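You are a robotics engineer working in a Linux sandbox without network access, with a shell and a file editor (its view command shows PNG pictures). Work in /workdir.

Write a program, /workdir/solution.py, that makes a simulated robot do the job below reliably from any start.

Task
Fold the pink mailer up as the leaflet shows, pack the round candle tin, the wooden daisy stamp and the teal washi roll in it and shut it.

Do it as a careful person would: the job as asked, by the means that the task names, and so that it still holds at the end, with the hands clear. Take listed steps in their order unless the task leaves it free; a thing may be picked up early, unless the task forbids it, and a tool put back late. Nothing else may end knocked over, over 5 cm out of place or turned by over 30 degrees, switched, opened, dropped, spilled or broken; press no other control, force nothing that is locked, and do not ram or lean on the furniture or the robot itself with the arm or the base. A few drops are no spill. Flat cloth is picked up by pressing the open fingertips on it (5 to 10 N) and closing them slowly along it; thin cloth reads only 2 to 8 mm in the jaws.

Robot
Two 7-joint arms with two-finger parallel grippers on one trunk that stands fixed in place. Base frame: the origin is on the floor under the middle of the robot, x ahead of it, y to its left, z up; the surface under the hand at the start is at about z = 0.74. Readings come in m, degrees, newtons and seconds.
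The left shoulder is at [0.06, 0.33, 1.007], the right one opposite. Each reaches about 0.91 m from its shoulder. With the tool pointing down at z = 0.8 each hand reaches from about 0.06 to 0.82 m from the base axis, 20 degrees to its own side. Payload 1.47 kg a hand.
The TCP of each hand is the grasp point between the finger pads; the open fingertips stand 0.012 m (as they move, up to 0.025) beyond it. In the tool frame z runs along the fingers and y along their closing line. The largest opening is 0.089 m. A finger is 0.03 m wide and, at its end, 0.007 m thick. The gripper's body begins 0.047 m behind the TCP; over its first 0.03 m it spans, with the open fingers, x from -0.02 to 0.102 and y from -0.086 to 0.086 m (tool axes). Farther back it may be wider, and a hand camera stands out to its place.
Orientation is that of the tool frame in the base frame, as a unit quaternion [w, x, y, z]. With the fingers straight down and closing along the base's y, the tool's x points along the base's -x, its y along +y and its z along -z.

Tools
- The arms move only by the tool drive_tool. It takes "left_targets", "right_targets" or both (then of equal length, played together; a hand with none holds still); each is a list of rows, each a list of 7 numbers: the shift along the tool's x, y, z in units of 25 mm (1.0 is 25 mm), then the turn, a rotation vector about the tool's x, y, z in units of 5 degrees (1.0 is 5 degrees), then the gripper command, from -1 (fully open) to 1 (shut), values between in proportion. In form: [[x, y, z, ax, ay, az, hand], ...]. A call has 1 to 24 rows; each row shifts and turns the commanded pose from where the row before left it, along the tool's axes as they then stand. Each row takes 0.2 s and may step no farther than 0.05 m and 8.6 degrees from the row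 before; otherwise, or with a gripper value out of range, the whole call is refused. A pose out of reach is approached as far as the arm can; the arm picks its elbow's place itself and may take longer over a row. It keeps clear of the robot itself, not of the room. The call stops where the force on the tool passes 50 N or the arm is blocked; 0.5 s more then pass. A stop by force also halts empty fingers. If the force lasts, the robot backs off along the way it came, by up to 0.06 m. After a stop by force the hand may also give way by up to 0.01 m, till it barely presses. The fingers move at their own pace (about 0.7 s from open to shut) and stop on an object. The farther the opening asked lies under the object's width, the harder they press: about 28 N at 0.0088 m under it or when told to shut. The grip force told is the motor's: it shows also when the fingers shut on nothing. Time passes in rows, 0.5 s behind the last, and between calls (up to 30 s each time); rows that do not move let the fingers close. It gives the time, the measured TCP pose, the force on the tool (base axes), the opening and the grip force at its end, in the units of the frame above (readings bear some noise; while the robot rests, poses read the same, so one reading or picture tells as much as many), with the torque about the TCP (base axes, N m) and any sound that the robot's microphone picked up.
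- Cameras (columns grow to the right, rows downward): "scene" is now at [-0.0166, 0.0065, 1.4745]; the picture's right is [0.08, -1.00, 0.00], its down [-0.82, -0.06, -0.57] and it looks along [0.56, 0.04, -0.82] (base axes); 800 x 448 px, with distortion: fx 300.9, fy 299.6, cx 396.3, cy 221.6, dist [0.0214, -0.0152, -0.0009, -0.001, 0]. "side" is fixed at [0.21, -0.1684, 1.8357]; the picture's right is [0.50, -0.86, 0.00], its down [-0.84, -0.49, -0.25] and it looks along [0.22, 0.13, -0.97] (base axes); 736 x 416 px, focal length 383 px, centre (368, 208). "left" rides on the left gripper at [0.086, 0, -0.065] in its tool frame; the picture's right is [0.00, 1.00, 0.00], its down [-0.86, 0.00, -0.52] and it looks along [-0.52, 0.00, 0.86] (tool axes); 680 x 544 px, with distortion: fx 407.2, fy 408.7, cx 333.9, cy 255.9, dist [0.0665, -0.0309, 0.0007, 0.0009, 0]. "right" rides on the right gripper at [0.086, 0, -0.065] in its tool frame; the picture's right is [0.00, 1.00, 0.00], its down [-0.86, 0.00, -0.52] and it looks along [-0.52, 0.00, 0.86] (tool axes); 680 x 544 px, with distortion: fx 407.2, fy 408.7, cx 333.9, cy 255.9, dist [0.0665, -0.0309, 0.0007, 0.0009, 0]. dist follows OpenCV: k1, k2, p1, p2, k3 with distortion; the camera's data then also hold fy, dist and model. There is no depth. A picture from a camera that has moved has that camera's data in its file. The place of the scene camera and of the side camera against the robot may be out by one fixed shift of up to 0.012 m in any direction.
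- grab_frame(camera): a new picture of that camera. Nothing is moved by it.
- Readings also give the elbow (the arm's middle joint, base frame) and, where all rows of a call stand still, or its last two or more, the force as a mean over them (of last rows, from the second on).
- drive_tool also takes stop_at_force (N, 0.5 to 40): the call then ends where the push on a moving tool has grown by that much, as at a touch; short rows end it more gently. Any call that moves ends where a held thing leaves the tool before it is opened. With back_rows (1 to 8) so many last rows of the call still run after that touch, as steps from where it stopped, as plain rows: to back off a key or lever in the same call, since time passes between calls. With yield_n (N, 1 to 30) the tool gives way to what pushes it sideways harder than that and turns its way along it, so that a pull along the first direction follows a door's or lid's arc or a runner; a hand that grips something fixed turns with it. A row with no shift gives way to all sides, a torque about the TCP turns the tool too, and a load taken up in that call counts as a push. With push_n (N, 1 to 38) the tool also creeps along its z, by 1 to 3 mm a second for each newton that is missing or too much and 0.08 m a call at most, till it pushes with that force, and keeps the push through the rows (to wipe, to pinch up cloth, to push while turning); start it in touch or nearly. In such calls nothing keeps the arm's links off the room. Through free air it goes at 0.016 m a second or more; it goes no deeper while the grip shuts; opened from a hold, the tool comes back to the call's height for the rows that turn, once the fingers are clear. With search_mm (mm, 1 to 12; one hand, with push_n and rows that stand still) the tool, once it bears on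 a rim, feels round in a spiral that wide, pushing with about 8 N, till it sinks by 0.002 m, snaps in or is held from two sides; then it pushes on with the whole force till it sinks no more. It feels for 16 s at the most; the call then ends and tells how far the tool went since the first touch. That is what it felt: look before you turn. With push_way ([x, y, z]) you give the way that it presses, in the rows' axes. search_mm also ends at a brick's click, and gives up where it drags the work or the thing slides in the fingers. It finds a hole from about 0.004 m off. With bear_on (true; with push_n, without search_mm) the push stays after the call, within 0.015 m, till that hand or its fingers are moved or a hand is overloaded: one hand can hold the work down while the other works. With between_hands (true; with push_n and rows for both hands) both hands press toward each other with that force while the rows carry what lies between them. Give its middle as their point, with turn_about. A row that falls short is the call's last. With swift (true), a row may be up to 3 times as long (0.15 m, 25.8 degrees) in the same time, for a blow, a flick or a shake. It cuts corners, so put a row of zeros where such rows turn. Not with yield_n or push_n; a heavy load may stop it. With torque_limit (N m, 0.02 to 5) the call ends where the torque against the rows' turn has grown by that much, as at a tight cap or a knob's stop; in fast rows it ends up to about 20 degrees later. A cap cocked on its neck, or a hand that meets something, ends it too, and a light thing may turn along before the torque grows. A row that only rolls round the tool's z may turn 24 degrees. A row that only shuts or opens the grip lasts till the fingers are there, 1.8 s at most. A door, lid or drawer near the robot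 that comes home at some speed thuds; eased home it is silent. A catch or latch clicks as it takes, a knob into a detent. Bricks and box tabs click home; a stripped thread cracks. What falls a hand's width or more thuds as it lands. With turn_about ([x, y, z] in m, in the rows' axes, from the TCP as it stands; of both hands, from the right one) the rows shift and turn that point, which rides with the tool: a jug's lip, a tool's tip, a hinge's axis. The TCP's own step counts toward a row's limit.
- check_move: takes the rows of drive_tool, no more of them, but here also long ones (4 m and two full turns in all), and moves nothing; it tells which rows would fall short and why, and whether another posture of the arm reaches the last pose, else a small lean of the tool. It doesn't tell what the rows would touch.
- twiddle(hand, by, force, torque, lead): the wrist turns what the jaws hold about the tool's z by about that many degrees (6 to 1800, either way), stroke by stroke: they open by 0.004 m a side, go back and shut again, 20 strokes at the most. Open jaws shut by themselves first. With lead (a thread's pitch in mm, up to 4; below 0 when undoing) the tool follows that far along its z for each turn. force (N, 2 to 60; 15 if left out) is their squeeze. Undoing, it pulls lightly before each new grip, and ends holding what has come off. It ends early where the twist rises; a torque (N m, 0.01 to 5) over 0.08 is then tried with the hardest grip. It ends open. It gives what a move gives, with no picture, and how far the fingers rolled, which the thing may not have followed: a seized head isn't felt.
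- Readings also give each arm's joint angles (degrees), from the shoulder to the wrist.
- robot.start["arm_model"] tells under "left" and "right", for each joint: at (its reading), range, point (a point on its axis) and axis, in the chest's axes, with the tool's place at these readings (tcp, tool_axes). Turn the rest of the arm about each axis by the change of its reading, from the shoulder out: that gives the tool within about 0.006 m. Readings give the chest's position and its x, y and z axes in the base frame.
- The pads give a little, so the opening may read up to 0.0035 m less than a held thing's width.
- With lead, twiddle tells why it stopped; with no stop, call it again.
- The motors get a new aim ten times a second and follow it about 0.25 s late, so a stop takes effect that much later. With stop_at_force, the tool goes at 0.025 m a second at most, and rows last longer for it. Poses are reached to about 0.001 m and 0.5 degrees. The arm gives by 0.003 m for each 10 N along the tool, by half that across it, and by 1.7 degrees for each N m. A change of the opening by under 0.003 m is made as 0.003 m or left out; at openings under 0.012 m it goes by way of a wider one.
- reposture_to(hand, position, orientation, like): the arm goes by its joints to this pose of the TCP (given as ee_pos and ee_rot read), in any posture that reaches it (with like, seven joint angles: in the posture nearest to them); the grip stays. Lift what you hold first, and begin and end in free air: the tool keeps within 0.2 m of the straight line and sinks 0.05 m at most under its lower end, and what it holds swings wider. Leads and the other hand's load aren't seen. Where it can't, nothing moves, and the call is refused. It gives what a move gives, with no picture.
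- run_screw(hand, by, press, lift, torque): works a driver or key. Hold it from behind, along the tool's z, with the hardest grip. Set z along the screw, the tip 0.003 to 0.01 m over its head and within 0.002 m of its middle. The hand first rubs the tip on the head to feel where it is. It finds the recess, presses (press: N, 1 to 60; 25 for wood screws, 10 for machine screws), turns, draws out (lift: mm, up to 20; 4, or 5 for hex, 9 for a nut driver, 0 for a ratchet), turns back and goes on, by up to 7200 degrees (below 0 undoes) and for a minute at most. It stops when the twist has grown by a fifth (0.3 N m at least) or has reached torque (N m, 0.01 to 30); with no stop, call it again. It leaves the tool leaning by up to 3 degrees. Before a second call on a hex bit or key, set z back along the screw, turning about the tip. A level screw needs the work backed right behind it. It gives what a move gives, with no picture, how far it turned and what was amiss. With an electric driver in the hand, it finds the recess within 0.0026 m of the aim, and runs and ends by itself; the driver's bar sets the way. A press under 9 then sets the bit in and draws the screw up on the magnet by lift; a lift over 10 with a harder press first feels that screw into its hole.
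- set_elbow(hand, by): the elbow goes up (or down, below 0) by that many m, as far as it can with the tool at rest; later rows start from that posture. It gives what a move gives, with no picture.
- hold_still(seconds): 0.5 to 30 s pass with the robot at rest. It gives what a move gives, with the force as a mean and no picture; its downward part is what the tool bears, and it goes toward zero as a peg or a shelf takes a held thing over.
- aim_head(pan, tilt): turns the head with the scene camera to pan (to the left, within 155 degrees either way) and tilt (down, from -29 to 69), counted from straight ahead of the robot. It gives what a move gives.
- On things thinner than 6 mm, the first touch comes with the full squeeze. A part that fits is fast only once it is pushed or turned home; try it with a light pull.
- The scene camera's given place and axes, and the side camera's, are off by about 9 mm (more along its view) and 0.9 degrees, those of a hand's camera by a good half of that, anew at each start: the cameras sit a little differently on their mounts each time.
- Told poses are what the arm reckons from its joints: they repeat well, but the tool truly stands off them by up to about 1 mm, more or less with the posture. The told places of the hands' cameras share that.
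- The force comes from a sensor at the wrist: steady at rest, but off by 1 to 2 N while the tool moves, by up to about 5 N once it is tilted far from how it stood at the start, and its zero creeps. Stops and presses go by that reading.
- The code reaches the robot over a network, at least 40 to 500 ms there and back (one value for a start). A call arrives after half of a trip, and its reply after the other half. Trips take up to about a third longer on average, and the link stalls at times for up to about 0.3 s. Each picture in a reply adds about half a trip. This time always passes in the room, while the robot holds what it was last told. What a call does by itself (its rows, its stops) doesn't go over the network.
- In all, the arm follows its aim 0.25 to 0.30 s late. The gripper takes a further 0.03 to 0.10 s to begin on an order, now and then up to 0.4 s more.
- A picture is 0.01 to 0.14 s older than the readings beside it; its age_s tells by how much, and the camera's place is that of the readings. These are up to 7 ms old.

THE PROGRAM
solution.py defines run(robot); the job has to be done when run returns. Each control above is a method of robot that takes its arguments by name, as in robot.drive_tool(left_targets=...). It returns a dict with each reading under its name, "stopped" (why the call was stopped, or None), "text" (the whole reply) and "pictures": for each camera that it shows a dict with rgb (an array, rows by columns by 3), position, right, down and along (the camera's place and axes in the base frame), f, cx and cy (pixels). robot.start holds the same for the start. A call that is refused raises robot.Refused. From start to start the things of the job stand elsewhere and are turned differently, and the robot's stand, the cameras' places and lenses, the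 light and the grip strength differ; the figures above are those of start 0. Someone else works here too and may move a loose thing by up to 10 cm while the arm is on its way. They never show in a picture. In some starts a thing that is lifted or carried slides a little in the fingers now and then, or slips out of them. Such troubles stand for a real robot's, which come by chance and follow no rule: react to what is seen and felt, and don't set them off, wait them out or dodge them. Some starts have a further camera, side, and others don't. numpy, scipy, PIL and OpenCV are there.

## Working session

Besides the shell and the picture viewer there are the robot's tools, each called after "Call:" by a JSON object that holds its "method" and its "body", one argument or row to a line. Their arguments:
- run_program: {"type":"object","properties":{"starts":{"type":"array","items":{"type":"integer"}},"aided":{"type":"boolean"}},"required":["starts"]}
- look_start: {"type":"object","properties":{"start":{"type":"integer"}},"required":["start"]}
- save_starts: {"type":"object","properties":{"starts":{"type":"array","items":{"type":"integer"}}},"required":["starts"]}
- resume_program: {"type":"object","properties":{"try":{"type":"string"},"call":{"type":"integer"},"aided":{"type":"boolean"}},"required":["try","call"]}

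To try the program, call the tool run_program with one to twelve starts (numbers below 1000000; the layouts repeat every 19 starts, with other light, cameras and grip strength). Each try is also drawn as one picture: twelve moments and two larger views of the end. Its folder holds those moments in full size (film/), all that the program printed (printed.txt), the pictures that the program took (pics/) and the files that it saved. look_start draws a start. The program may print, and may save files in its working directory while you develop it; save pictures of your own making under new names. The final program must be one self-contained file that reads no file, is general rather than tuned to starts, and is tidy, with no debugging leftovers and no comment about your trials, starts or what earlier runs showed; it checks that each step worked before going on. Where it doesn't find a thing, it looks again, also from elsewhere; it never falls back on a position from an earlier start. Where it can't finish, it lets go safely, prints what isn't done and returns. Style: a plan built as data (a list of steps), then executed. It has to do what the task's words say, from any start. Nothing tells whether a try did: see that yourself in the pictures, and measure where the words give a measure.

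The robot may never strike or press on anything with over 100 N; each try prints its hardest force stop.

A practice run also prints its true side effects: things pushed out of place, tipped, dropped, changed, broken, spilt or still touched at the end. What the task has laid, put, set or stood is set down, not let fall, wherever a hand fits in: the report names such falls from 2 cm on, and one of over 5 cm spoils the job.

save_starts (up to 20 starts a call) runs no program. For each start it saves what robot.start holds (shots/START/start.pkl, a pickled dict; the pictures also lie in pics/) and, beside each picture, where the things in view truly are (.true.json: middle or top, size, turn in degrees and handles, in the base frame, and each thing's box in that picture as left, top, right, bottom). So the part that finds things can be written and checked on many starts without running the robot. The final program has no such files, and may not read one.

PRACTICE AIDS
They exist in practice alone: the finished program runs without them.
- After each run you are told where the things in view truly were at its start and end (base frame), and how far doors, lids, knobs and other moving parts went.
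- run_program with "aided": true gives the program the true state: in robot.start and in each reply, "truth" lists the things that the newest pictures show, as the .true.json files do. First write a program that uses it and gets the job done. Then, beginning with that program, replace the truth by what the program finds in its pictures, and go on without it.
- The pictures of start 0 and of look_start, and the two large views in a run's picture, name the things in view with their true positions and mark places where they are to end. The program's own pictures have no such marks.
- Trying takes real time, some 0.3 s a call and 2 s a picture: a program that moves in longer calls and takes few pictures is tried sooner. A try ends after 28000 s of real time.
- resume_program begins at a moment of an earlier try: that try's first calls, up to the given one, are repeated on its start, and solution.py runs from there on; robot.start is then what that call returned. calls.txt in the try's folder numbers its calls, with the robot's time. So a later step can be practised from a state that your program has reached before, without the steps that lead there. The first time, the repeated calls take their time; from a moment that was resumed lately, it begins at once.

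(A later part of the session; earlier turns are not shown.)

```bash
cd /workdir && cat src/c_job.py src/d_table.py src/e_pack.py
```

```text
# ---------------------------------------------------------------- what is known, and looking

CAMERAS = ('left', 'right', 'scene')
AHEAD = Frame(0.0, 0.0, -90.0)


class Job:
    """The robot and all that it has seen."""

    def __init__(self, robot):
        self.rig = Rig(robot)
        self.mounts = {name: np.zeros(6) for name in CAMERAS}
        self.desk = self.box = self.route = self.clutter = None
        self.angles, self.things, self.packed = {}, {}, set()

    def view(self, name):
        """A picture; one that is washed out is taken again, since the exposure follows late."""
        for _ in range(3):
            picture = self.rig.robot.grab_frame(camera=name)['pictures'][name]
            if np.mean(picture['rgb'][::4, ::4, 0] >= 254) < 0.15:
                break
        return View(name, picture, self.mounts[name], self.rig.limbs())

    def look(self, expected=None, cameras=CAMERAS):
        """Measure the mailer's place and folds; expected gives the likely angles of creases that were just worked."""
        expected = expected or {}
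        views = [self.view(name) for name in cameras]
        fit = measure(views, self.box, {**self.angles, **expected}, expected)
        if fit.agreement < 0.5:
            raise Trouble('the mailer is not where it should be')
        self.box, self.angles = fit.box, fit.angles
        return views

    def perch(self, side):
        """From where a hand's camera overlooks the mailer, with the hand clear of it."""
        middle = Frame(np.clip(self.box.x, 440, 560), np.clip(self.box.y, -80, 80), -90, side)
        return middle.way((190, 20, 245), 0, (12, 0), OPEN)

    def withdraw(self, *sides):
        """Take hands back to their perches, and their arms into the resting posture."""
        rig = self.rig
        for side in sides:
            if side in rig.bearing:
                rig.ease(side)
            rig.travel({side: self.perch(side)}, 255)
            if abs(rig.posture(side, rig.aim[side])[0] - rig.joints(side))[[0, 2]].max() > 50:
                rig.nudge(side, 60 * UP)
                rig.unwind(side, rig.aim[side])
                rig.move(side, self.perch(side))

    def stand_wide(self):
        """Both hands out to the sides, so that the head sees the whole table."""
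        self.rig.travel({side: wide_way(side) for side in HAND}, 255)


def wide_way(side):
    return AHEAD.mirrored(side).way((440, 450, 310), 90, (0, -30), OPEN)


def measure(views, box, angles, worked):
    slack = {name: 20.0 if name in worked else 3.0 for name, panel in PANELS.items() if panel.parent and angles}
    fit = fit_mailer(views, box, angles, slack)
    if fit.agreement < 0.7:
        rough = rough_place(views[-1], box, angles, box.yaw + np.arange(-45, 46, 5), 150)
        fit = max(fit, fit_mailer(views, rough, angles, slack), key=lambda f: f.agreement)
    return fit


# ---------------------------------------------------------------- surveying and making room

MIDDLE = np.array([0.0, 55.0, 0.0])
INSET = 84.0


def survey(job):
    """Find the flat blank, true up the cameras on it, and find the table's front edge."""
    rig = job.rig
    rig.drive({side: [Way(np.array([400.0, -300.0 * side, TABLE + 320]), rig.aim[side].R, OPEN)] for side in HAND})
    for side in HAND:
        rig.unwind(side, wide_way(side))
    rig.last = rig.robot.aim_head(pan=0, tilt=52)
    views = [job.view('scene')]
    rough = rough_place(views[0], Frame(550, 0, 0), {}, np.arange(0, 360, 5), 400)
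    middle = rough.world(MIDDLE)
    over = Frame(np.clip(middle[0], 480, 540), np.clip(middle[1], -80, 100), -90)
    for point, facing, lean in (((140, 10, 290), 90, (15, -25)), ((200, 30, 270), 180, (45, 0)),
                                ((130, 30, 290), 0, (0, 0))):
        rig.travel({side: over.mirrored(side).way(point, facing, lean, OPEN) for side in HAND})
        views += [job.view(name) for name in HAND.values()]
    start = fit_mailer(views[1:], rough, {}, {}, (40, 25, 15)).box
    fit = fit_mailer(views, start, {}, {}, (40, 25, 14, 8, 5, 3, 2, 2), CAMERAS)
    if min(fit_mailer([view], fit.box, {}, {}, (2,)).agreement for view in views) < 0.55:
        raise Trouble('the pictures of the flat mailer do not agree')
    job.box, job.mounts, job.desk = fit.box, fit.mounts, front_edge(views[1:])
    if job.desk is None:
        raise Trouble("the table's front edge is not seen")


def take_stock(job):
    """With the whole table in view, find the mailer, the things to pack, and what else stands there."""
    job.stand_wide()
    view = job.look(cameras=('scene',))[0]
    for name, kind in KINDS.items():
        job.things[name] = find_thing(view, kind, np.array([job.desk.x + 200, 0, 0]), 680)

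    def known(points):
        near = [np.linalg.norm(points[..., :2] - thing.p[:2], axis=-1) < 55 for thing in job.things.values()]
        return (off_blank(job.box.local(points)) < 12) | np.any(near, 0)

    job.clutter = clutter(view, job.desk, known)


def blank_at(desk, pose):
    """The mailer's frame for a pose of its middle: x, y and turn in the desk's frame."""
    yaw = desk.yaw + pose[2]
    origin = desk.world([pose[0], pose[1], 0]) - turn(UP, yaw) @ MIDDLE
    return Frame(origin[0], origin[1], wrap(yaw))


def pose_of(desk, box):
    return np.r_[desk.local(box.world(MIDDLE))[:2], wrap(box.yaw - desk.yaw)]


def gaps_to_blank(poses, points):
    """For poses of the blank and points in the desk's frame, how far each point lies outside it."""
    offset = (points[:, :2] @ [1, 1j]) - (poses[..., :2] @ [1, 1j])[..., None]
    local = offset * np.exp(-1j * np.radians(poses[..., 2:]))
    return off_blank(np.stack([local.real, local.imag + MIDDLE[1]], -1))


def room_to_fold(points, across):
    """How far points of the desk's frame lie outside the room that the folding takes at this place."""
    x, y = abs(points[..., 0] - across), points[..., 1]
    return np.minimum(np.maximum(x - 265, y - 290), np.maximum(x - 185, y - 480))


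def along(corners, count=12):
    """Poses along the legs between corner poses."""
    share = np.linspace(0, 1, count + 1)[1:, None]
    legs = corners[..., :-1, None, :] * (1 - share) + corners[..., 1:, None, :] * share
    return legs.reshape(*corners.shape[:-2], -1, 3)


def plan_route(desk, box, clutter_points, things):
    """Corner poses that take the blank to the front edge, square to it, past what stands on the table."""
    fixed = desk.local(clutter_points)
    fixed = fixed[(abs(fixed[:, 0]) < 650) & (fixed[:, 1] < 650)]
    loose = desk.local([thing.p for thing in things.values()])
    places = np.arange(-70.0, 71, 5)
    crowding = [np.maximum(130 - room_to_fold(fixed, x), 0).max(initial=0) for x in places]
    across = places[np.argmin(np.square(crowding) / 60 + abs(places))]
    rim = np.concatenate([panel.outline for panel in PANELS.values()]) @ [1, 1j] - 1j * MIDDLE[1]

    def cost(corners):
        poses = along(corners)
        length = np.repeat(np.linalg.norm(np.diff(corners, axis=1) * [1, 1, 2.5], axis=2), 12, 1) / 12
        overhang = -(poses[..., 1] + (rim * np.exp(1j * np.radians(poses[..., 2:]))).imag.min(-1))
        pinch = np.maximum(35 - gaps_to_blank(poses, fixed).min(-1, initial=35), 0)
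        stray = np.maximum(np.hypot(poses[..., 0], poses[..., 1] + desk.x - 400) - 230, 0)
        swept = (gaps_to_blank(poses, loose).min(1) < 45).sum(-1)
        return (length * (1 + (pinch / 6) ** 2 + (np.maximum(overhang - 40, 0) / 15) ** 2 + (stray / 20) ** 2)
                ).sum(1) + 120 * swept

    start, routes, chance = pose_of(desk, box), [], np.random.default_rng(0)
    for end in (0.0, 360.0 * np.sign(start[2])):
        best = np.linspace(start, [across, INSET + MIDDLE[1], end], 4)
        for spread in np.geomspace(90, 8, 9):
            tries = best + chance.normal(size=(60, 4, 3)) * spread * [1, 1, 0.3] * [[0], [1], [1], [0]]
            tries[0] = best
            costs = cost(tries)
            best = tries[costs.argmin()]
        routes.append((costs.min(), best))
    return min(routes, key=lambda route: route[0])[1]


def free_spot(job, name, side):
    """The nearest spot where a thing is out of the mailer's way and easy to take up again."""
    desk = job.desk
    x, y = np.meshgrid(np.arange(-640.0, 641, 12), np.arange(45.0, 460, 12))
    spots = np.c_[x.ravel(), y.ravel(), np.zeros(x.size)]
    others = desk.local([thing.p for other, thing in job.things.items() if other != name])
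    room = np.min([gaps_to_blank(np.vstack([job.route[:1], along(job.route)]), spots).min(0) - 62,
                   room_to_fold(spots, job.route[-1, 0]) - 38,
                   cKDTree(desk.local(job.clutter)).query(spots)[0] - 48,
                   cKDTree(others).query(spots)[0] - 85,
                   670 - np.linalg.norm((desk.world(spots) - job.rig.arm[side].points[1])[:, :2], axis=1)], 0)
    way_there = np.linalg.norm(spots - desk.local(job.things[name].p), axis=1)
    best = np.argmin(way_there + 40 * np.maximum(-room, 0) + np.maximum(15 - room, 0))
    if room[best] < -15:
        raise Trouble('there is no free spot for the ' + KINDS[name].title)
    return desk.world(spots[best])


def in_the_way(job):
    """The things to pack that the blank would sweep, or that stand where it is to be folded."""
    names = []
    for name, thing in job.things.items():
        spot = job.desk.local(thing.p)
        gaps = gaps_to_blank(np.vstack([job.route[:1], along(job.route)]), spot[None])[:, 0]
        if gaps.min() < min(45, gaps[0] - 2) or gaps[0] < 20 or room_to_fold(spot, job.route[-1, 0]) < 25:
            names.append(name)
    return names


def make_room(job):
    take_stock(job)
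    job.route = plan_route(job.desk, job.box, job.clutter, job.things)
    for name in in_the_way(job):
        set_aside(job, name)


def drag(job, goal):
    """With a hand pressing on it on either side, slide the flat blank toward a pose of its middle."""
    rig, desk = job.rig, job.desk
    start = pose_of(desk, job.box)
    stroke = np.r_[goal[:2] - start[:2], wrap(goal[2] - start[2])] * [1.1, 1.1, 1.15]

    def hands(share, rise):
        x, y, _ = start + share * stroke
        frame = Frame(*desk.world([x, y - 10, 0])[:2], desk.yaw + (share - 0.5) * stroke[2])
        return {side: frame.mirrored(side).way((92, 0, CARD + 2 + rise), 0, (8, 0)) for side in HAND}

    rig.travel(hands(0, 12), 70)
    depth = {side: -rig.give(side) @ (6 * UP) for side in HAND}
    rig.drive({side: [shifted(way, depth[side])] for side, way in hands(0, 0).items()}, step=4)
    if not all(2 < rig.force(side)[2] < 16 for side in HAND):
        raise Trouble('the hands do not bear on the flat mailer as they should')
    shares = span(0, 1, 1 / max(np.hypot(*stroke[:2]) / 6, abs(stroke[2]) / 2, 1))[1:]
    rig.drive({side: [shifted(hands(share, 0)[side], depth[side]) for share in shares]
               + [hands(1, 3)[side], hands(1, 40)[side]._replace(gap=OPEN)] for side in HAND})
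    rig.drive(dict((side, [way]) for side, way in
                   ((side, shifted(hands(1, 190)[side], desk.axes @ [60 * side, 0, 0], OPEN)) for side in HAND)))
    job.box = blank_at(desk, start + stroke / [1.1, 1.1, 1.15])


def at_the_edge(job):
    x, y, turned = pose_of(job.desk, job.box) - job.route[-1]
    return abs(x) < 20 and abs(y) < 5 and abs(wrap(turned)) < 2.5


def slide_to_edge(job):
    """Follow the route stroke by stroke, looking after each."""
    ahead = along(job.route, 30)
    for _ in range(24):
        if at_the_edge(job):
            return
        offsets = ahead - pose_of(job.desk, job.box)
        sizes = np.maximum(np.hypot(offsets[:, 0], offsets[:, 1]) / 70, abs(wrap(offsets[:, 2])) / 36)
        if sizes.min() > 0.7:
            raise Trouble('the mailer has left its route')
        nearest = sizes.argmin()
        last = nearest + np.argmax(np.r_[sizes[nearest:], 2] > 1) - 1
        drag(job, ahead[last])
        ahead = ahead[nearest:]
        job.look()
    raise Trouble('the mailer does not follow the hands')


# ---------------------------------------------------------------- taking things up and setting them down

SURE = {'tin': 0.45, 'roll': 0.3, 'stamp': 0.55}
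BERTHS = {'tin': (-50, -4), 'roll': (52, -4), 'stamp': (3, -4)}
GRIP_HEIGHT = 6.0


def hand_for(job, thing):
    return 1 if thing.p[1] < job.box.y else -1


def grasp_of(job, name, side):
    """The pose that takes a thing up by its length, upright if the arm allows, with the fingers clear of others."""
    kind, thing = KINDS[name], job.things[name]
    others = [(other.p, 30) for key, other in job.things.items() if key != name]
    bearings = np.arange(-180, 180, 15) if kind.length == kind.width else thing.yaw + np.array([90, -90])
    fixed, choices = cKDTree(job.clutter), []
    for bearing in bearings:
        for lean in (0, -12, 12, -22, 22, -32, 32):
            rise = GRIP_HEIGHT + 8 * abs(sin(lean))
            way = Frame(*thing.p[:2], bearing).way((0, 0, thing.p[2] - TABLE + rise), 0, (lean, 0), kind.length)
            fingers = thing.p + np.outer([1, -1], way.R[:, 1]) * (kind.length / 2 + 14)
            clear = min([fixed.query(fingers)[0].min()]
                        + [np.linalg.norm(fingers - p, axis=1).min() - radius for p, radius in others])
            awkward = abs(wrap(side * bearing + 45))
            far = not job.rig.reaches(side, way)
            choices.append((1000 * far + 12 * abs(lean) + 10 * max(25 - clear, 0) + awkward ** 2 / 150, way))
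    return min(choices, key=lambda choice: choice[0])[1]


def search_for(job, name):
    """Look for a thing over the whole table: with the head, then with the hands' cameras."""
    job.stand_wide()
    middle = np.array([job.desk.x + 200, 0, 0])
    best = find_thing(job.view('scene'), KINDS[name], middle, 680)
    for across, ahead in ((440, 520), (170, 520), (170, 400)):
        if best.score > SURE[name]:
            break
        job.rig.travel({side: AHEAD.mirrored(side).way((across, ahead, 330), 90, (0, -35), OPEN) for side in HAND})
        best = max([best] + [find_thing(job.view(camera), KINDS[name], middle, 680) for camera in HAND.values()],
                   key=lambda thing: thing.score)
    if best.score < SURE[name]:
        raise Trouble('the ' + KINDS[name].title + ' is not to be seen')
    job.things[name] = best


def take_up(job, name):
    """Hover over a thing till it is seen between the fingers, grip it, and tell the hand."""
    rig, kind = job.rig, KINDS[name]
    side, hovering = hand_for(job, job.things[name]), False
    for _ in range(6):
        before = job.things[name]
        grasp = grasp_of(job, name, side)
        rig.travel({side: shifted(grasp, 60 * UP, OPEN)}, 60 if hovering else 255)
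        thing = find_thing(job.view(HAND[side]), kind, before.p, 130, before.p[2] - TABLE)
        hovering = thing.score > SURE[name]
        if not hovering:
            search_for(job, name)
            side = hand_for(job, job.things[name])
            continue
        job.things[name] = thing
        if np.linalg.norm(thing.p - before.p) < 10 and abs(wrap(2 * (thing.yaw - before.yaw))) < 30:
            break
    else:
        raise Trouble('the ' + kind.title + ' is not found from near by')
    turned = turn(UP, wrap(2 * (thing.yaw - before.yaw)) / 2)
    grasp = Way(thing.p + turned @ (grasp.p - before.p), turned @ grasp.R, kind.length + 22)
    rig.move(side, shifted(grasp, (kind.height + 4) * UP), step=15)
    rig.settle(side)
    if rig.feel(side, grasp, 6):
        raise Trouble('the fingers came down on something')
    rig.nudge(side, 0, kind.length - 6)
    if abs(rig.opening(side) - kind.length + 1) > 4:
        raise Trouble('the fingers did not close on the ' + kind.title)
    return side


def set_down(job, side, way, kind, opening):
    """Lower what the hand holds till it stands, and let go of it."""
    rig = job.rig
    rig.move(side, shifted(way, 9 * UP), step=12, carrying=True)
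    rig.feel(side, shifted(way, -3 * UP), 2.5, 1.5, carrying=True)
    rig.aim[side] = rig.pose(side)._replace(gap=rig.aim[side].gap)
    rig.nudge(side, 0, kind.length + opening)


def set_aside(job, name):
    """Carry a thing, low over the table, to a spot where it is out of the way."""
    rig, kind = job.rig, KINDS[name]
    side = take_up(job, name)
    thing, held = job.things[name], rig.aim[side]
    spot = free_spot(job, name, side)
    between = np.linspace(thing.p, spot, 30)
    others = np.vstack([job.clutter] + [other.p + ring for key, other in job.things.items() if key != name
                                        for ring in 30 * np.array([[1, 0, 0], [-1, 0, 0], [0, 1, 0], [0, -1, 0]])])
    rise = (8 if cKDTree(others).query(between)[0].min() > 40 else 32) * UP
    there = shifted(held, spot - thing.p)
    rig.move(side, shifted(held, rise), shifted(there, rise), step=15, carrying=True)
    set_down(job, side, there, kind, 22)
    job.things[name] = thing._replace(p=spot)
    rig.nudge(side, 60 * UP, step=20)
    seen = find_thing(job.view(HAND[side]), kind, spot, 60)
    job.withdraw(side)
    if seen.score < SURE[name] or np.linalg.norm(seen.p - spot) > 15:
        raise Trouble('the ' + kind.title + ' does not stand where it was set down')
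    job.things[name] = seen


def pack(job, name):
    """Take a thing up, see how it sits in the fingers, and set it down on its berth in the mailer."""
    rig, kind = job.rig, KINDS[name]
    if abs(grasp_of(job, name, hand_for(job, job.things[name])).R[2, 2]) < 0.99:
        set_aside(job, name)
    side = take_up(job, name)
    frame = job.box.mirrored(side)
    x, y = BERTHS[name]
    facings = (180,) if x * side > 20 else (0,) if x * side < -20 else (0, 180)
    way = frame.way((x * side, y, CARD + GRIP_HEIGHT), facings[0], (0, 0), kind.length)._replace(gap=rig.aim[side].gap)
    rig.nudge(side, 10 * UP, step=10, carrying=True)
    beside = shifted(way, frame.axes @ [175 - x * side, -15, 12])
    rig.move(side, shifted(rig.aim[side], 25 * UP), *rig.glide(side, shifted(beside, 25 * UP)), step=25, carrying=True)
    rig.move(side, shifted(beside, 62 * UP), shifted(way, 72 * UP), step=25, carrying=True)
    set_down(job, side, way, kind, 10)
    rig.nudge(side, 75 * UP, step=20)
    job.packed.add(name)
    job.withdraw(side)
```

```bash
cd /workdir && cat src/f_fold.py src/g_lid.py src/h_plan.py src/dbg.py; tail -40 solution.py
```

```text
# ---------------------------------------------------------------- folding the walls
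# Each fold is written for the right hand; for the left one the mailer's frame is mirrored.

Hold = namedtuple('Hold', 'point facing lean gap push')


def hold_down(job, side, hold):
    """Bear on the mailer with one hand, and see where that leaves it."""
    frame = job.box.mirrored(side)
    rise = tip_extent(tool_axes(hold.facing, hold.lean), UP) if not hold.gap else 0.0
    way = frame.way(np.add(hold.point, rise * UP), hold.facing, hold.lean, hold.gap)
    job.rig.travel({side: shifted(way, 30 * UP)}, 255)
    job.rig.press(side, way, frame.axes @ np.array(hold.push, float))
    job.look(cameras=(HAND[-side], 'scene'))


def swung(frame, way, pivot, axis, angle):
    """A pose turned about a line of the frame."""
    R = turn(frame.axes @ axis * frame.side, angle)
    pivot = frame.world(pivot)
    return Way(pivot + R @ (way.p - pivot), R @ way.R, way.gap)


def front_wall(job, side):
    """Lift the front wall from beneath, where it overhangs the table, and press it far over so that it stays up."""
    rig, frame = job.rig, job.box.mirrored(side)

    def at(y, z, lean):
        return frame.way((55, y, z), 90, (0, lean), on=(15, 0, 0))

    def arc(angle):
        return at(-HALF_WIDTH - 48 * cos(angle) - 1.5 * sin(angle), 1.5 + 48 * sin(angle) - 1.5 * cos(angle), -25)

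    if job.desk.local(frame.world((55, -104, 0)))[1] > -9:
        raise Trouble('the front wall does not overhang the table')
    rig.travel({side: at(-130, 20, -25)})
    rig.move(side, at(-125, -17, -25), at(-104, -17, -25), *map(arc, span(-10, 105, 11)), step=12)
    for _ in range(2):
        rig.move(side, at(-30, 46, -15), at(-12, 42, -5), at(3, 32, 0), step=10)
        rig.insist(side, at(8, 21, 0), 12, 17)
        rig.move(side, at(-5, 40, 0), at(-35, 45, -25), at(-60, 49, -25), step=15)
    rig.move(side, at(-90, 50, -25), step=15)


def pinch_front(job, side, x, height, lean=0.0):
    rig = job.rig
    grip = job.box.mirrored(side).way((x, -HALF_WIDTH, height), 0, (lean, 0))
    rig.travel({side: shifted(grip, (82 - height) * UP, 36)})
    rig.move(side, shifted(grip, 0, 36), step=15)
    rig.mind(side, 8)
    rig.move(side, grip)
    if not 1.5 < rig.opening(side) < 5:
        raise Trouble('the front wall is not between the fingers')
    return grip


def station(job):
    """Where the folding goes on once the front wall stands."""
    inset = np.clip(STATION_X - job.desk.x, HALF_WIDTH + 15, 200)
    return Frame(*job.desk.world([job.route[-1, 0], inset, 0])[:2], job.desk.yaw)


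STATION_X = 495.0


def crease_back(job, side):
    """With the back wall held down, tip the rest up by the front wall, so that the back wall stays raised
    enough for a finger to get under it; then set the mailer down at its station."""
    rig, frame = job.rig, job.box.mirrored(side)
    grip = pinch_front(job, side, 50, 30, 35)

    def raised(angle):
        return swung(frame, grip, (0, HALF_WIDTH, 1.5), (1, 0, 0), -angle)

    rig.move(side, *map(raised, span(0, 50, 4)), *map(raised, span(50, 20, 5)))
    job.withdraw(-side)
    placed = station(job).mirrored(side).way((50, -HALF_WIDTH, 30), 0, (35, 0))
    rig.move(side, *map(raised, span(20, 1, 4)), shifted(placed, UP), placed, step=12)
    rig.nudge(side, 0, 30)
    job.box = station(job)


def back_wall(job, side):
    """Lift the lid and back wall from beneath, and press the wall far over."""
    rig, frame = job.rig, job.box.mirrored(side)

    def at(angle, radius, x, lean):
        point = (x, HALF_WIDTH + radius * cos(angle) + 1.5 * sin(angle), 1.5 + radius * sin(angle) - 1.5 * cos(angle))
        return frame.way(point, 90, lean, on=(-15, 0, 0))

    rig.travel({side: frame.way((110, 228, 50), 90, (40, -8), on=(-15, 0, 0))})
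    rig.move(side, at(10, 165, 91, (40, -8)), *(at(a, 145, 91, (40, 0.4 * a - 12)) for a in span(12, 50, 7)),
             *(at(a, 140, 88, (40, 8)) for a in span(57, 85, 7)), at(92, 125, 80, (38, 18)),
             at(95, 95, 65, (30, 22)), at(97, 70, 50, (25, 24)), at(100, 52, 42, (20, 25)), step=15)
    give = rig.give(side) @ frame.axes
    for _ in range(2):
        rig.move(side, *(shifted(at(a, 52, 36, (8, 25)), -give @ [0, 5, up])
                         for a, up in ((115, 2), (130, 6), (145, 10))), step=8)
        rig.insist(side, at(160, 52, 36, (8, 25)), 20, 26)
        rig.dwell(3)
        rig.move(side, *(at(a, 50, 38, (10, 27)) for a in span(150, 100, 10)), step=10)
    rig.move(side, at(95, 50, 55, (28, 25)), at(75, 55, 75, (42, 22)), step=10)
    rig.move(side, *(frame.way(p, 90, (45, 15)) for p in ((95, 118, 35), (180, 125, 50))))


def ear(job, side, end):
    """Sweep an ear in with the shut fingers, till it nearly meets its wall."""
    rig, frame = job.rig, job.box.mirrored(side)

    def at(angle, radius=34.0):
        late = np.clip((angle - 30) / 110, 0, 1)
        lean = (40 - 15 * late, -22 * late * end)
        R = tool_axes(180, lean)
        outward, normal = np.array([cos(angle), -end * sin(angle), 0]), np.array([sin(angle), end * cos(angle), 0])
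        hinge = np.array([EAR_HINGE, end * (HALF_WIDTH + 2), 18 + tip_extent(R, UP)])
        return frame.way(hinge + radius * outward + (CARD / 2 + tip_extent(R, normal)) * normal, 180, lean)

    behind = shifted(at(15), frame.axes @ [-5, 62 * end, 0])
    rig.travel({side: shifted(behind, frame.axes @ [30, 0, 30])})
    rig.move(side, behind, at(15), *map(at, span(30, 164, 15)), step=12)
    rig.move(side, *(at(a, 30) for a in span(155, 50, 15)), step=12)
    rig.nudge(side, frame.axes @ [40, 0, 40])


def front_ear(job, side):
    ear(job, side, -1)


def back_ear(job, side):
    ear(job, side, 1)


def crease_side(job, side):
    """Roll the mailer onto a side flap, so that the flap stays raised enough for a finger to get under it."""
    rig, frame = job.rig, job.box.mirrored(side)
    grip = pinch_front(job, side, 50, 18)

    def rolled(angle):
        return swung(frame, shifted(grip, UP * min(angle / 5, 2)), (HALF_LENGTH, 0, 1.5), (0, 1, 0), angle)

    rig.move(side, *map(rolled, span(0, 52, 4)), *map(rolled, span(52, 0, 6)))
    rig.nudge(side, 0, 30)
    rig.nudge(side, 60 * UP)


def side_wall(job, side):
    """Raise the side flap, roll it over the ears between the open fingers, pinch its tabs into their slots,
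    and press it home from above."""
    rig, frame = job.rig, job.box.mirrored(side)

    def inner_tip(x, z, lean, gap):
        return frame.way((x, 0, z), 90, (lean, -6), gap, on=(0, -gap / 2, 0))

    def under(angle, radius, gap):
        return inner_tip(HALF_LENGTH + radius * cos(angle), radius * sin(angle), 42, gap)

    def over(angle):
        reach, lean = np.interp(angle, (110, 150), (40, 47)), np.interp(angle, (60, 150), (42, 3))
        top = min(max(angle / 2, angle - 12), 98)
        x = HALF_LENGTH - 6.9 * sin(top) - reach * sin(angle) + 1.5 * cos(angle)
        z = 59.5 + 6.9 * cos(top) + reach * cos(angle) + 1.5 * sin(angle)
        return inner_tip(x, z, lean, (100.3 - x) / cos(lean) if angle > 65 else 60)

    rig.travel({side: under(14, 150, 0)})
    rig.move(side, under(5, 135, 0), under(6, 106, 0),
             *(under(a, 104, np.clip(1.2 * (a - 25), 0, 60)) for a in span(12, 90, 6)), step=12)
    rig.move(side, *map(over, span(15, 150, 6)), step=8)
    rig.heard = ''
    for gap, z in ((30, 14), (27, 14), (24, 16), (21, 18.5), (18, 21), (15, 23.5), (12, 26)):
        rig.move(side, inner_tip(100.3 - gap, z, 0, gap))
    rig.move(side, frame.way((95, 0, 27), 90, (0, -6)))
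    thickness = rig.opening(side)
    rig.nudge(side, 0, 24)
    rig.nudge(side, 46 * UP)
    if not 7 < thickness < 13:
        raise Trouble('the inner wall did not come down against the ears')
    top = frame.way((95, 0, 61), 90, (0, -3))
    rig.move(side, shifted(top, 12 * UP, 24), shifted(top, 10 * UP))
    rig.move(side, top, shifted(top, -28 * rig.give(side) @ UP), step=4)
    rig.move(side, top, shifted(top, 20 * UP), step=8)


# ---------------------------------------------------------------- the lid

LID_HINGE = np.array([0, HALF_WIDTH, WALL + CARD / 2])
LID_LENGTH = LID_END - HALF_WIDTH - WALL


def lid_axes(tilt):
    """Columns: across the lid, along it from its hinge, and out of its inner face; tilt is forward from upright."""
    return turn((1, 0, 0), tilt) @ np.array([[1.0, 0, 0], [0, 0, -1], [0, 1, 0]])


def wing(job, side):
    """Fold a wing over onto the lid; the lid, which gives easily, first leans on the other hand."""
    rig, frame = job.rig, job.box.mirrored(side)

    def at(angle, tilt, off=0.0):
        lean = np.interp(angle, (0, 90, 170), (45, 35, 15)), np.interp(angle, (0, 90, 170), (15, 0, -10))
        axes = lid_axes(tilt)
        normal = axes @ [sin(angle), 0, -cos(angle)]
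        point = LID_HINGE + axes @ [WING_HINGE + 36 * cos(angle), 62, 36 * sin(angle)]
        return frame.way(point + normal * (CARD / 2 + off + tip_extent(tool_axes(90, lean), normal)), 90, lean)

    tilt = job.angles['lid']
    behind = at(0, tilt, 22)
    rig.travel({side: shifted(behind, frame.axes @ [45, 0, 35])}, 220)
    rig.move(side, behind, at(0, tilt), step=15)
    for stretch in (((5, -20), (10, -5), (15, 5), (30, 8), (45, 8), (60, 8), (75, 6)),
                    ((90, 0), (105, -10), (115, -25), (120, -40), (120, -55))):
        rig.move(side, *(at(*pose) for pose in stretch), step=8)
        rig.mind(side, 14)
    rig.move(side, at(125, -70), at(135, -76), at(150, -76), step=8)
    rig.move(side, at(120, -60), at(100, -45), at(80, -35), at(75, -35, 25), step=12)


def tuck_flap(job, side):
    """Pinch the tuck flap and fold it forward."""
    rig, frame = job.rig, job.box.mirrored(side)

    def at(tilt, angle, lean, gap):
        point = LID_HINGE + lid_axes(tilt) @ [0, LID_LENGTH, 0] + lid_axes(tilt + angle) @ [30, 20, -CARD / 2]
        way = frame.way(point, 0, (0, -lean), gap, on=(0, -max(gap, CARD) / 2, 0))
        return swung(frame, way, point, lid_axes(lean)[:, 2], -18)

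    fork = frame.way((30, 150, 160), 0, (18, 0), 80)
    rig.travel({side: shifted(fork, 50 * UP)}, 255)
    rig.move(side, fork, frame.way((30, 105, 170), 0, (18, 0), 70), *(at(-10, 10, 0, gap) for gap in (50, 25, 0)), step=12)
    if not 1.5 < rig.opening(side) < 5:
        raise Trouble('the tuck flap is not between the fingers')
    rig.move(side, *(at(-10 - 60 * u, 10 + 100 * u, 40 * u, 0) for u in span(0, 1, 0.08)), step=10)
    rig.dwell(3)
    rig.move(side, *(at(-70 + 36 * u, 110 - 58 * u, 40 - 22 * u, 0) for u in span(0, 1, 0.15)), step=10)
    rig.nudge(side, 0, 30)
    rig.nudge(side, -45 * rig.aim[side].R[:, 2])


def shut(job, side):
    """Bring the lid forward, squeeze the tuck flap under it, lead that in behind the front wall, press the lid down."""
    rig, frame = job.rig, job.box.mirrored(side)

    def on_lid(tilt, reach):
        return LID_HINGE + lid_axes(tilt) @ [0, reach, -CARD / 2]

    def behind(tilt, reach, gap, lean=0.0):
        return frame.way(on_lid(tilt, reach), 0, (0, -lean), gap, on=(0, -gap / 2, 0))

    def astride(tilt, reach, angle, radius=31):
        front = LID_HINGE + lid_axes(tilt) @ [0, LID_LENGTH, 0] + lid_axes(tilt + angle) @ [0, radius, -CARD / 2]
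        _, ahead, down = on_lid(tilt, reach) - front
        return behind(tilt, reach, np.hypot(ahead, down), np.degrees(np.arctan2(down, ahead)))

    fork = frame.way((0, 152, 128), 0, (0, 0), 86, on=(0, -43, 0))
    rig.travel({side: shifted(fork, 75 * UP)}, 255)
    rig.move(side, fork, *(behind(t, 88, 80) for t in span(-20, 15, 9)), step=12)
    rig.move(side, *(behind(t, 88, 76) for t in span(25, 55, 10)), step=8)
    rig.mind(side, 14)
    for stretch in (((55, 86, 55), (55, 83, 70, 29), (55, 80, 85, 27), (55, 76, 100, 25), (56, 72, 114, 24)),
                    ((62, 72, 114, 24), (69, 72, 112, 24)), ((74, 72, 108, 22), (78, 72, 102, 20)),
                    ((78, 72, 90, 18), (78, 74, 75, 14))):
        rig.move(side, *(astride(*pose) for pose in stretch), step=6)
        rig.mind(side, 14)
    rig.move(side, behind(78, 78, 48, 8), behind(79, 84, 54), behind(84, 88, 54), behind(88, 88, 54), step=4)
    rig.mind(side, 14)
    rig.move(side, behind(92, 88, 54), behind(97, 88, 54), step=3)
    rig.move(side, behind(75, 88, 64), shifted(behind(75, 88, 64), 60 * UP), step=10)


# ---------------------------------------------------------------- the plan

Fold = namedtuple('Fold', 'title act side hold result')

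ON_FLOOR = Hold((35, 0, CARD), 0, (22, 0), 0, (0, 0, 28))
BEFORE_LID = Hold((12, 0, CARD), 270, (0, 0), 0, (0, 0, 28))
FOLDS = [
    Fold('fold up the front wall', front_wall, 1, Hold((5, 16, CARD), 0, (30, 5), 0, (0, -3, 28)),
         {'front': 90, ('ear', 1, -1): -40, ('ear', -1, -1): -40}),
    Fold('crease the back wall', crease_back, 1, Hold((55, 78, CARD), 0, (30, 0), 0, (0, 0, 22)), {'back': 18}),
    Fold('fold up the back wall', back_wall, 1, Hold((-30, -13, CARD), 270, (0, -20), 0, (0, 2, 28)),
         {'back': 90, 'lid': -34, ('ear', 1, 1): -36, ('ear', -1, 1): -36}),
    *(Fold('fold in an ear', act, side, ON_FLOOR, {('ear', side, end): 88})
      for side in (1, -1) for act, end in ((front_ear, -1), (back_ear, 1))),
    *(fold for side in (1, -1) for fold in (
        Fold('crease a side', crease_side, side, None, {('outer', side): 23}),
        Fold('fold a side', side_wall, side, ON_FLOOR, {('outer', side): 90, ('top', side): 92, ('inner', side): 87}))),
    *(Fold('fold a wing', wing, side, BEFORE_LID, {('wing', side): 89, 'lid': -30}) for side in (1, -1)),
    Fold('fold the tuck', tuck_flap, 1, Hold((15, -10, CARD), 270, (8, -20), 0, (0, 0, 28)), {'tuck': 55, 'lid': -35}),
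    Fold('shut', shut, 1, Hold((106, 0, WALL + 0.5), 0, (20, 0), 64, (0, 0, 24)), {'lid': 90, 'tuck': 88}),
]


def fold(job, step):
    if step.hold:
        hold_down(job, -step.side, step.hold)
    step.act(job, step.side)
    job.withdraw(step.side, -step.side)
    job.look(step.result)
np.set_printoptions(suppress=True,linewidth=200)
SH={'front wall':'F','back wall':'B','left front ear':'eLF','right front ear':'eRF','left back ear':'eLB','right back ear':'eRB','left outer wall':'oL','right outer wall':'oR','left wall top':'tL','right wall top':'tR','left inner wall':'iL','right inner wall':'iR','lid':'lid','left lid wing':'wL','right lid wing':'wR','tuck flap':'tuck'}
def r1(v): return np.round(v,1).tolist()
def r0(v): return np.round(v).astype(int).tolist()
_ri=Rig.__init__
def _init(s,robot):
    if 'arm_model' not in robot.start:
        for k in ('arm_model','chest position','chest axes'): robot.start.setdefault(k,ST10[k])
    _ri(s,robot)
Rig.__init__=_init
def grab(rig,c):
    r=rig.robot.grab_frame(camera=c)
    if 'truth' in r: rig.last['truth']=r['truth']
    return r
def true_box(rig):
    m=[t for t in rig.last.get('truth',[]) if t['name']=='pink mailer']
    if not m: return None
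    return Frame(m[0]['centre'][0]*1000,m[0]['centre'][1]*1000,m[0]['yaw'])
def true_angles(rig): return {SH.get(t['name'][12:]):t['now'] for t in rig.last.get('truth',[]) if 'moves' in t}
def show(job,label):
    rig=job.rig; T=true_angles(rig); B=job.box.mirrored(1)
    m=[t for t in rig.last.get('truth',[]) if t['name']=='pink mailer']
    box=(r0(B.local(np.array(m[0]['centre'])*1000)),r1(wrap(m[0]['yaw']-B.yaw)),m[0]['tilt']) if m else ''
    S=job.__dict__.setdefault('seen',{}); ch=[k for k in SH.values() if k in T and abs(T[k]-S.get(k,0))>1.5]; S.update({k:T[k] for k in ch})
    if box==S.get('box'): box=''
    else: S['box']=box
    print(label,'|',' '.join(f"{k}={T[k]:.0f}" for k in ch),'|',box,
      *[f"{n}{r0(B.local(tip_of(rig.pose(s))))}{r0(rig.force(s)@B.axes)}" for n,s in (('L',-1),('R',1)) if rig.pose(s).p[2]<TABLE+190])
def qs(rig): print('   q',r0(rig.joints(-1)),r0(rig.joints(1)))
_drive=Rig.drive
def _d2(s,ways,*a,**kw):
    n=len(s.heard); _drive(s,ways,*a,**kw); n=max(n,DBG.get('hn',0) if DBG.get('hn',0)<=len(s.heard) else 0); DBG['hn']=len(s.heard)
    for l in s.heard[n:].split('\n'):
        if l.strip() and not l.startswith(('left_','right_','chest','head ','time')) and 'joints allow' not in l: print('   >>',f"#{s.robot.n}",l[:110].split('; the comm')[0])
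    a,c=[s.arm[h].limbs(s.joints(h),s.opening(h)) for h in HAND]
    D=np.linalg.norm(a[:,None,:3]-c[None,:,:3],axis=2)-a[:,None,3]-c[None,:,3]
    if D.min()<3: print('   NEAR',round(D.min()),r0(np.unravel_index(D.argmin(),D.shape)))
    for h in ways:
        A=s.arm[h]; q=s.joints(h); m=np.minimum(q-A.low,A.high-q)
        if m.min()<4: print('   LIMIT',HAND[h],r0(q))
Rig.drive=_d2
_show=show
def show(job,label): _show(job,f"#{getattr(job.rig.robot,'n','')} {label}")
def guarded(f):
    def run(robot):
        try: f(robot)
        except Trouble as e:
            import traceback; print('TROUBLE',str(e)[:170],[f.name for f in traceback.extract_tb(e.__traceback__)][2:])
    return run
def fine(job,side,label=''):
    rig=job.rig; T=true_angles(rig); B=job.box.mirrored(side); s='R' if side>0 else 'L'
    print(label,r1([T.get(k+s,np.nan) for k in 'oti']),r1(B.local(tip_of(rig.pose(side)))),r1(rig.force(side)@B.axes))
def true_items(truth):
    out={}
    for t in truth:
        k={'round candle tin':'tin','wooden daisy stamp':'stamp','washi roll':'roll'}.get(t['name'])
        if k=='roll' and t['centre'][1]>0.245: k='yellow'
        if k: out[k]=np.r_[np.array(t['centre'])*1000,t['yaw'],t['tilt']]
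    return out

import pickle,base64,zlib,time as _time
KEY={'F':'front','B':'back','lid':'lid','tuck':'tuck'}
for _s,_c in ((1,'R'),(-1,'L')): KEY.update({f'e{_c}F':('ear',_s,-1),f'e{_c}B':('ear',_s,1),'o'+_c:('outer',_s),'t'+_c:('top',_s),'i'+_c:('inner',_s),'w'+_c:('wing',_s)})
YEK={v:k for k,v in KEY.items()}
def err(b,t): return r1([*t.local(b.origin)[:2],wrap(b.yaw-t.yaw)])
DBG=dict(pics=[],truth={},label='',cheat=True,known={})
def merge_truth(r):
    for t in r.get('truth',[]): DBG['truth'][(t['name'],t['centre'][1]>0.245 if t['name']=='washi roll' else 0)]=t
class Count:
    def __init__(s,robot,n=0): s._r=robot; s.n=n; s.start=robot.start; s.Refused=robot.Refused
    def __getattr__(s,k):
        f=getattr(s._r,k)
        def g(**kw):
            s.n+=1; r=f(**kw)
            if k!='grab_frame': DBG['pics']=[]; DBG['truth']={}
            else:
                c=kw['camera']; p=dict(r['pictures'][c]); p['png']=cv2.imencode('.png',p.pop('rgb')[:,:,::-1])[1]
                DBG['pics']=[q for q in DBG['pics'] if q[0]!=c]+[(c,p)]
            merge_truth(r)
            return r
        return g
def dump(job,tag,**more):
    rig=job.rig
    pickle.dump(dict(label=DBG['label'],pics=DBG['pics'],truth=list(DBG['truth'].values()),mounts=job.mounts,last={k:v for k,v in rig.last.items() if k not in('pictures','truth')},start={k:rig.robot.start[k] for k in ('arm_model','chest position','chest axes')},**more),open(f'{tag}{rig.robot.n:03d}.pkl','wb'))
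_look=Job.look
def _l2(job,expected=None,cameras=CAMERAS):
    prior=dict(box0=(job.box.x,job.box.y,job.box.yaw),angles0=dict(job.angles),expected=expected); views=None; note=''; t0=_time.process_time()
    try: views=_look(job,expected,cameras)
    except Trouble as e:
        if not DBG['cheat']: dump(job,'look',**prior); raise
        note=' LOOK FAILED'
    dump(job,'look',**prior); rig=job.rig; rig.last['truth']=list(DBG['truth'].values()); T=true_box(rig)
    if T is None: print(f' #{rig.robot.n} look',r1([job.box.x,job.box.y,job.box.yaw]),' '.join(f'{YEK[k]}={job.angles[k]:.0f}' for k in expected or ()),note); return views
    A={KEY[k]:v for k,v in true_angles(rig).items() if k}; e=err(job.box,T); K=DBG['known']
    ch=' '.join(f'{YEK[k]}={v:.0f}'+(f'({job.angles.get(k,0):.0f})' if abs(job.angles.get(k,0)-v)>4 else '') for k,v in A.items() if abs(K.get(k,0)-v)>2.5 or abs(job.angles.get(k,0)-v)>6)
    K.update({k:v for k,v in A.items() if abs(K.get(k,0)-v)>2.5})
    print(f' #{rig.robot.n}',r0([T.x,T.y,T.yaw]),'err',e,ch,note)
    if DBG['cheat']:
        if np.hypot(*e[:2])>2 or abs(e[2])>1.5: job.box=T
        if job.angles or expected: job.angles={**job.angles,**A}
    return views
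Job.look=_l2
def save(job,label):
    S={k:v for k,v in job.__dict__.items() if k not in('rig','seen')}
    S={k:('Frame',v.x,v.y,v.yaw) if isinstance(v,Frame) else {n:tuple(t) for n,t in v.items()} if k=='things' else v for k,v in S.items()}
    S['_n']=job.rig.robot.n; S['_gaps']={h:job.rig.aim[h].gap for h in HAND}; S['_start']={k:job.rig.robot.start[k] for k in ('arm_model','chest position','chest axes')}; S['_known']=DBG['known']
    pickle.dump(S,open(f"state{S['_n']:03d}.pkl",'wb')); DBG['label']=label; print(f"#{S['_n']} t={job.rig.last['time']:.0f} {label}")
def restore(robot):
    if 'STATE' not in globals(): return Job(Count(robot,0))
    S=pickle.loads(zlib.decompress(base64.b64decode(STATE))); robot.start.update(S.pop('_start')); job=Job(Count(robot,S.pop('_n'))); DBG['known']=S.pop('_known')
    for h,g in S.pop('_gaps').items(): job.rig.aim[h]=job.rig.aim[h]._replace(gap=g)
    for k,v in S.items(): setattr(job,k,Frame(*v[1:]) if isinstance(v,tuple) and v and v[0]=='Frame' else {n:Thing(*t) for n,t in v.items()} if k=='things' else v)
    return job
_ft=find_thing
def find_thing(view,kind,middle,reach,base=0.0):
    t=_ft(view,kind,middle,reach,base); k=[n for n,q in KINDS.items() if q is kind][0]; T=true_items(DBG['truth'].values())
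    if DBG['pics']: print(f'   {k} {view.name} {r0(t.p)} s={t.score:.2f}',('err',r0(t.p-T[k][:3]+[0,0,kind.height/2]),round(wrap(2*(t.yaw-T[k][3]))/2) if k=='stamp' else '') if k in T else '')
    return t
    try: views=_look(job,expected,cameras)
    except Trouble as e:
        if not DBG['cheat']: dump(job,'look',**prior); raise
        note=' LOOK FAILED'
    dump(job,'look',**prior); rig=job.rig; rig.last['truth']=list(DBG['truth'].values()); T=true_box(rig)
    if T is None: print(f' #{rig.robot.n} look',r1([job.box.x,job.box.y,job.box.yaw]),' '.join(f'{YEK[k]}={job.angles[k]:.0f}' for k in expected or ()),note); return views
    A={KEY[k]:v for k,v in true_angles(rig).items() if k}; e=err(job.box,T); K=DBG['known']
    ch=' '.join(f'{YEK[k]}={v:.0f}'+(f'({job.angles.get(k,0):.0f})' if abs(job.angles.get(k,0)-v)>4 else '') for k,v in A.items() if abs(K.get(k,0)-v)>2.5 or abs(job.angles.get(k,0)-v)>6)
    K.update({k:v for k,v in A.items() if abs(K.get(k,0)-v)>2.5})
    print(f' #{rig.robot.n}',r0([T.x,T.y,T.yaw]),'err',e,ch,note)
    if DBG['cheat']:
        if np.hypot(*e[:2])>2 or abs(e[2])>1.5: job.box=T
        if job.angles or expected: job.angles={**job.angles,**A}
    return views
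Job.look=_l2
def save(job,label):
    S={k:v for k,v in job.__dict__.items() if k not in('rig','seen')}
    S={k:('Frame',v.x,v.y,v.yaw) if isinstance(v,Frame) else {n:tuple(t) for n,t in v.items()} if k=='things' else v for k,v in S.items()}
    S['_n']=job.rig.robot.n; S['_gaps']={h:job.rig.aim[h].gap for h in HAND}; S['_start']={k:job.rig.robot.start[k] for k in ('arm_model','chest position','chest axes')}; S['_known']=DBG['known']
    pickle.dump(S,open(f"state{S['_n']:03d}.pkl",'wb')); DBG['label']=label; print(f"#{S['_n']} t={job.rig.last['time']:.0f} {label}")
def restore(robot):
    if 'STATE' not in globals(): return Job(Count(robot,0))
    S=pickle.loads(zlib.decompress(base64.b64decode(STATE))); robot.start.update(S.pop('_start')); job=Job(Count(robot,S.pop('_n'))); DBG['known']=S.pop('_known')
    for h,g in S.pop('_gaps').items(): job.rig.aim[h]=job.rig.aim[h]._replace(gap=g)
    for k,v in S.items(): setattr(job,k,Frame(*v[1:]) if isinstance(v,tuple) and v and v[0]=='Frame' else {n:Thing(*t) for n,t in v.items()} if k=='things' else v)
    return job
_ft=find_thing
def find_thing(view,kind,middle,reach,base=0.0):
    t=_ft(view,kind,middle,reach,base); k=[n for n,q in KINDS.items() if q is kind][0]; T=true_items(DBG['truth'].values())
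    if DBG['pics']: print(f'   {k} {view.name} {r0(t.p)} s={t.score:.2f}',('err',r0(t.p-T[k][:3]+[0,0,kind.height/2]),round(wrap(2*(t.yaw-T[k][3]))/2) if k=='stamp' else '') if k in T else '')
    return t
@guarded
def run(robot):
    job=restore(robot); rig=job.rig
    survey(job); dump(job,'cal'); save(job,'room'); print(job.desk.x,job.desk.yaw)
    make_room(job); print(r0(job.route)); save(job,'slide')
    slide_to_edge(job); job.withdraw(1,-1)
    for i,st in enumerate(FOLDS[:-1]):
        save(job,f'{i} {st.act.__name__} {st.side}'); fold(job,st)
    save(job,'pack')
```

Call:
{"method": "run_program", "body": {
  "starts": [10],
  "aided": true
}}

```text
start 10: the program ran to its end; ended at 39 s after 18 calls; force stops 0; side effects: none; picture: runs/070_start10/film.png
truly, at the start (base frame, m): pink mailer middle [0.484, -0.014, 0.741], turned -90.0 degrees; round candle tin middle [0.559, -0.463, 0.751], turned 125.0 degrees; pink mailer inside top [0.488, -0.014, 0.743], turned -90.0 degrees; wooden daisy stamp middle [0.558, 0.318, 0.749], turned 98.0 degrees; washi roll middle [0.74, -0.199, 0.748], turned 161.0 degrees; pink mailer left outer wall middle [0.483, 0.114, 0.741], turned to -0.0 degrees (shut 90.0, open 0.0); pink mailer left wall top middle [0.483, 0.146, 0.741], turned to 0.0 degrees (shut 90.0, open 0.0); pink mailer left front ear middle [0.399, 0.106, 0.741], turned to -0.0 degrees (shut 90.0, open 0.0); pink mailer left inner wall middle [0.483, 0.178, 0.741], turned to 0.0 degrees (shut 90.0, open 0.0); pink mailer right inner wall middle [0.485, -0.205, 0.741], turned to 0.0 degrees (shut 90.0, open 0.0); washi roll middle [0.47, 0.26, 0.748], turned 0.0 degrees; pink mailer left back ear middle [0.567,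 0.106, 0.741], turned to 0.0 degrees (shut 90.0, open 0.0); pink mailer right wall top middle [0.484, -0.174, 0.741], turned to 0.0 degrees (shut 90.0, open 0.0); pink mailer right front ear middle [0.4, -0.134, 0.741], turned to -0.0 degrees (shut 90.0, open 0.0); pink mailer front wall middle [0.399, -0.014, 0.741], turned to 0.0 degrees (shut 90.0, open 0.0); pink mailer right outer wall middle [0.484, -0.141, 0.741], turned to -0.0 degrees (shut 90.0, open 0.0)
truly, at the end (base frame, m): pink mailer middle [0.484, -0.014, 0.741], turned -90.0 degrees; round candle tin middle [0.559, -0.463, 0.751], turned 125.0 degrees; pink mailer inside top [0.488, -0.014, 0.743], turned -90.0 degrees; wooden daisy stamp middle [0.558, 0.318, 0.749], turned 98.0 degrees; washi roll middle [0.74, -0.199, 0.748], turned 161.0 degrees; pink mailer right lid wing middle [0.655, -0.121, 0.741], turned to 0.0 degrees (shut 90.0, open 0.0); pink mailer right back ear middle [0.569, -0.133, 0.741], turned to 0.0 degrees (shut 90.0, open 0.0); pink mailer tuck flap middle [0.734, -0.013, 0.741], turned to -0.0 degrees (shut 90.0, open 0.0); pink mailer lid middle [0.653, -0.013, 0.741], turned to -0.0 degrees (shut 90.0, open 0.0); pink mailer right inner wall middle [0.485, -0.205, 0.741], turned to 0.0 degrees (shut 90.0, open 0.0); pink mailer right wall top middle [0.484, -0.174, 0.741], turned to 0.0 degrees (shut 90.0, open 0.0); pink mailer back wall middle [0.569, -0.013, 0.741], turned to -0.0 degrees (shut 90.0, open 0.0); washi roll middle [0.47, 0.26, 0.748], turned 0.0 degrees; pink mailer right outer wall middle [0.484, -0.141, 0.741], turned to -0.0 degrees (shut 90.0, open 0.0); leaflet middle [1.076, -0.205, 0.873], turned 90.0 degrees; pink mailer left lid wing middle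 [0.654, 0.095, 0.741], turned to 0.0 degrees (shut 90.0, open 0.0)
truly, parts that move: pink mailer left outer wall turns from 90 (shut) to 0 (open) degrees: -0 at the start, -0 to -0 on the way, -0 at the end; pink mailer left wall top turns from 90 (shut) to 0 (open) degrees: 0 at the start, 0 to 0 on the way, 0 at the end; pink mailer left front ear turns from 90 (shut) to 0 (open) degrees: -0 at the start, -0 to -0 on the way, -0 at the end; pink mailer left inner wall turns from 90 (shut) to 0 (open) degrees: 0 at the start, 0 to 0 on the way, 0 at the end; pink mailer right inner wall turns from 90 (shut) to 0 (open) degrees: 0 at the start, 0 to 0 on the way, 0 at the end; pink mailer left back ear turns from 90 (shut) to 0 (open) degrees: 0 at the start, 0 to 0 on the way, 0 at the end; pink mailer right wall top turns from 90 (shut) to 0 (open) degrees: 0 at the start, 0 to 0 on the way, 0 at the end; pink mailer right front ear turns from 90 (shut) to 0 (open) degrees: -0 at the start, -0 to -0 on the way, -0 at the end
#15 t=28 room
359.0 -90.0
 #17 [484, -14, -90] err [-0.3, -2.3, 0.2]  
   tin scene [555, -462, 740] s=0.69 ('err', [-4, 1, 0], '')
   roll scene [737, -200, 740] s=0.39 ('err', [-3, -1, 0], '')
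   stamp scene [555, 320, 740] s=0.87 ('err', [-3, 2, 0], 1)
TROUBLE out of reach ['make_room', 'set_aside', 'take_up', 'travel', '_d2', 'drive']
```

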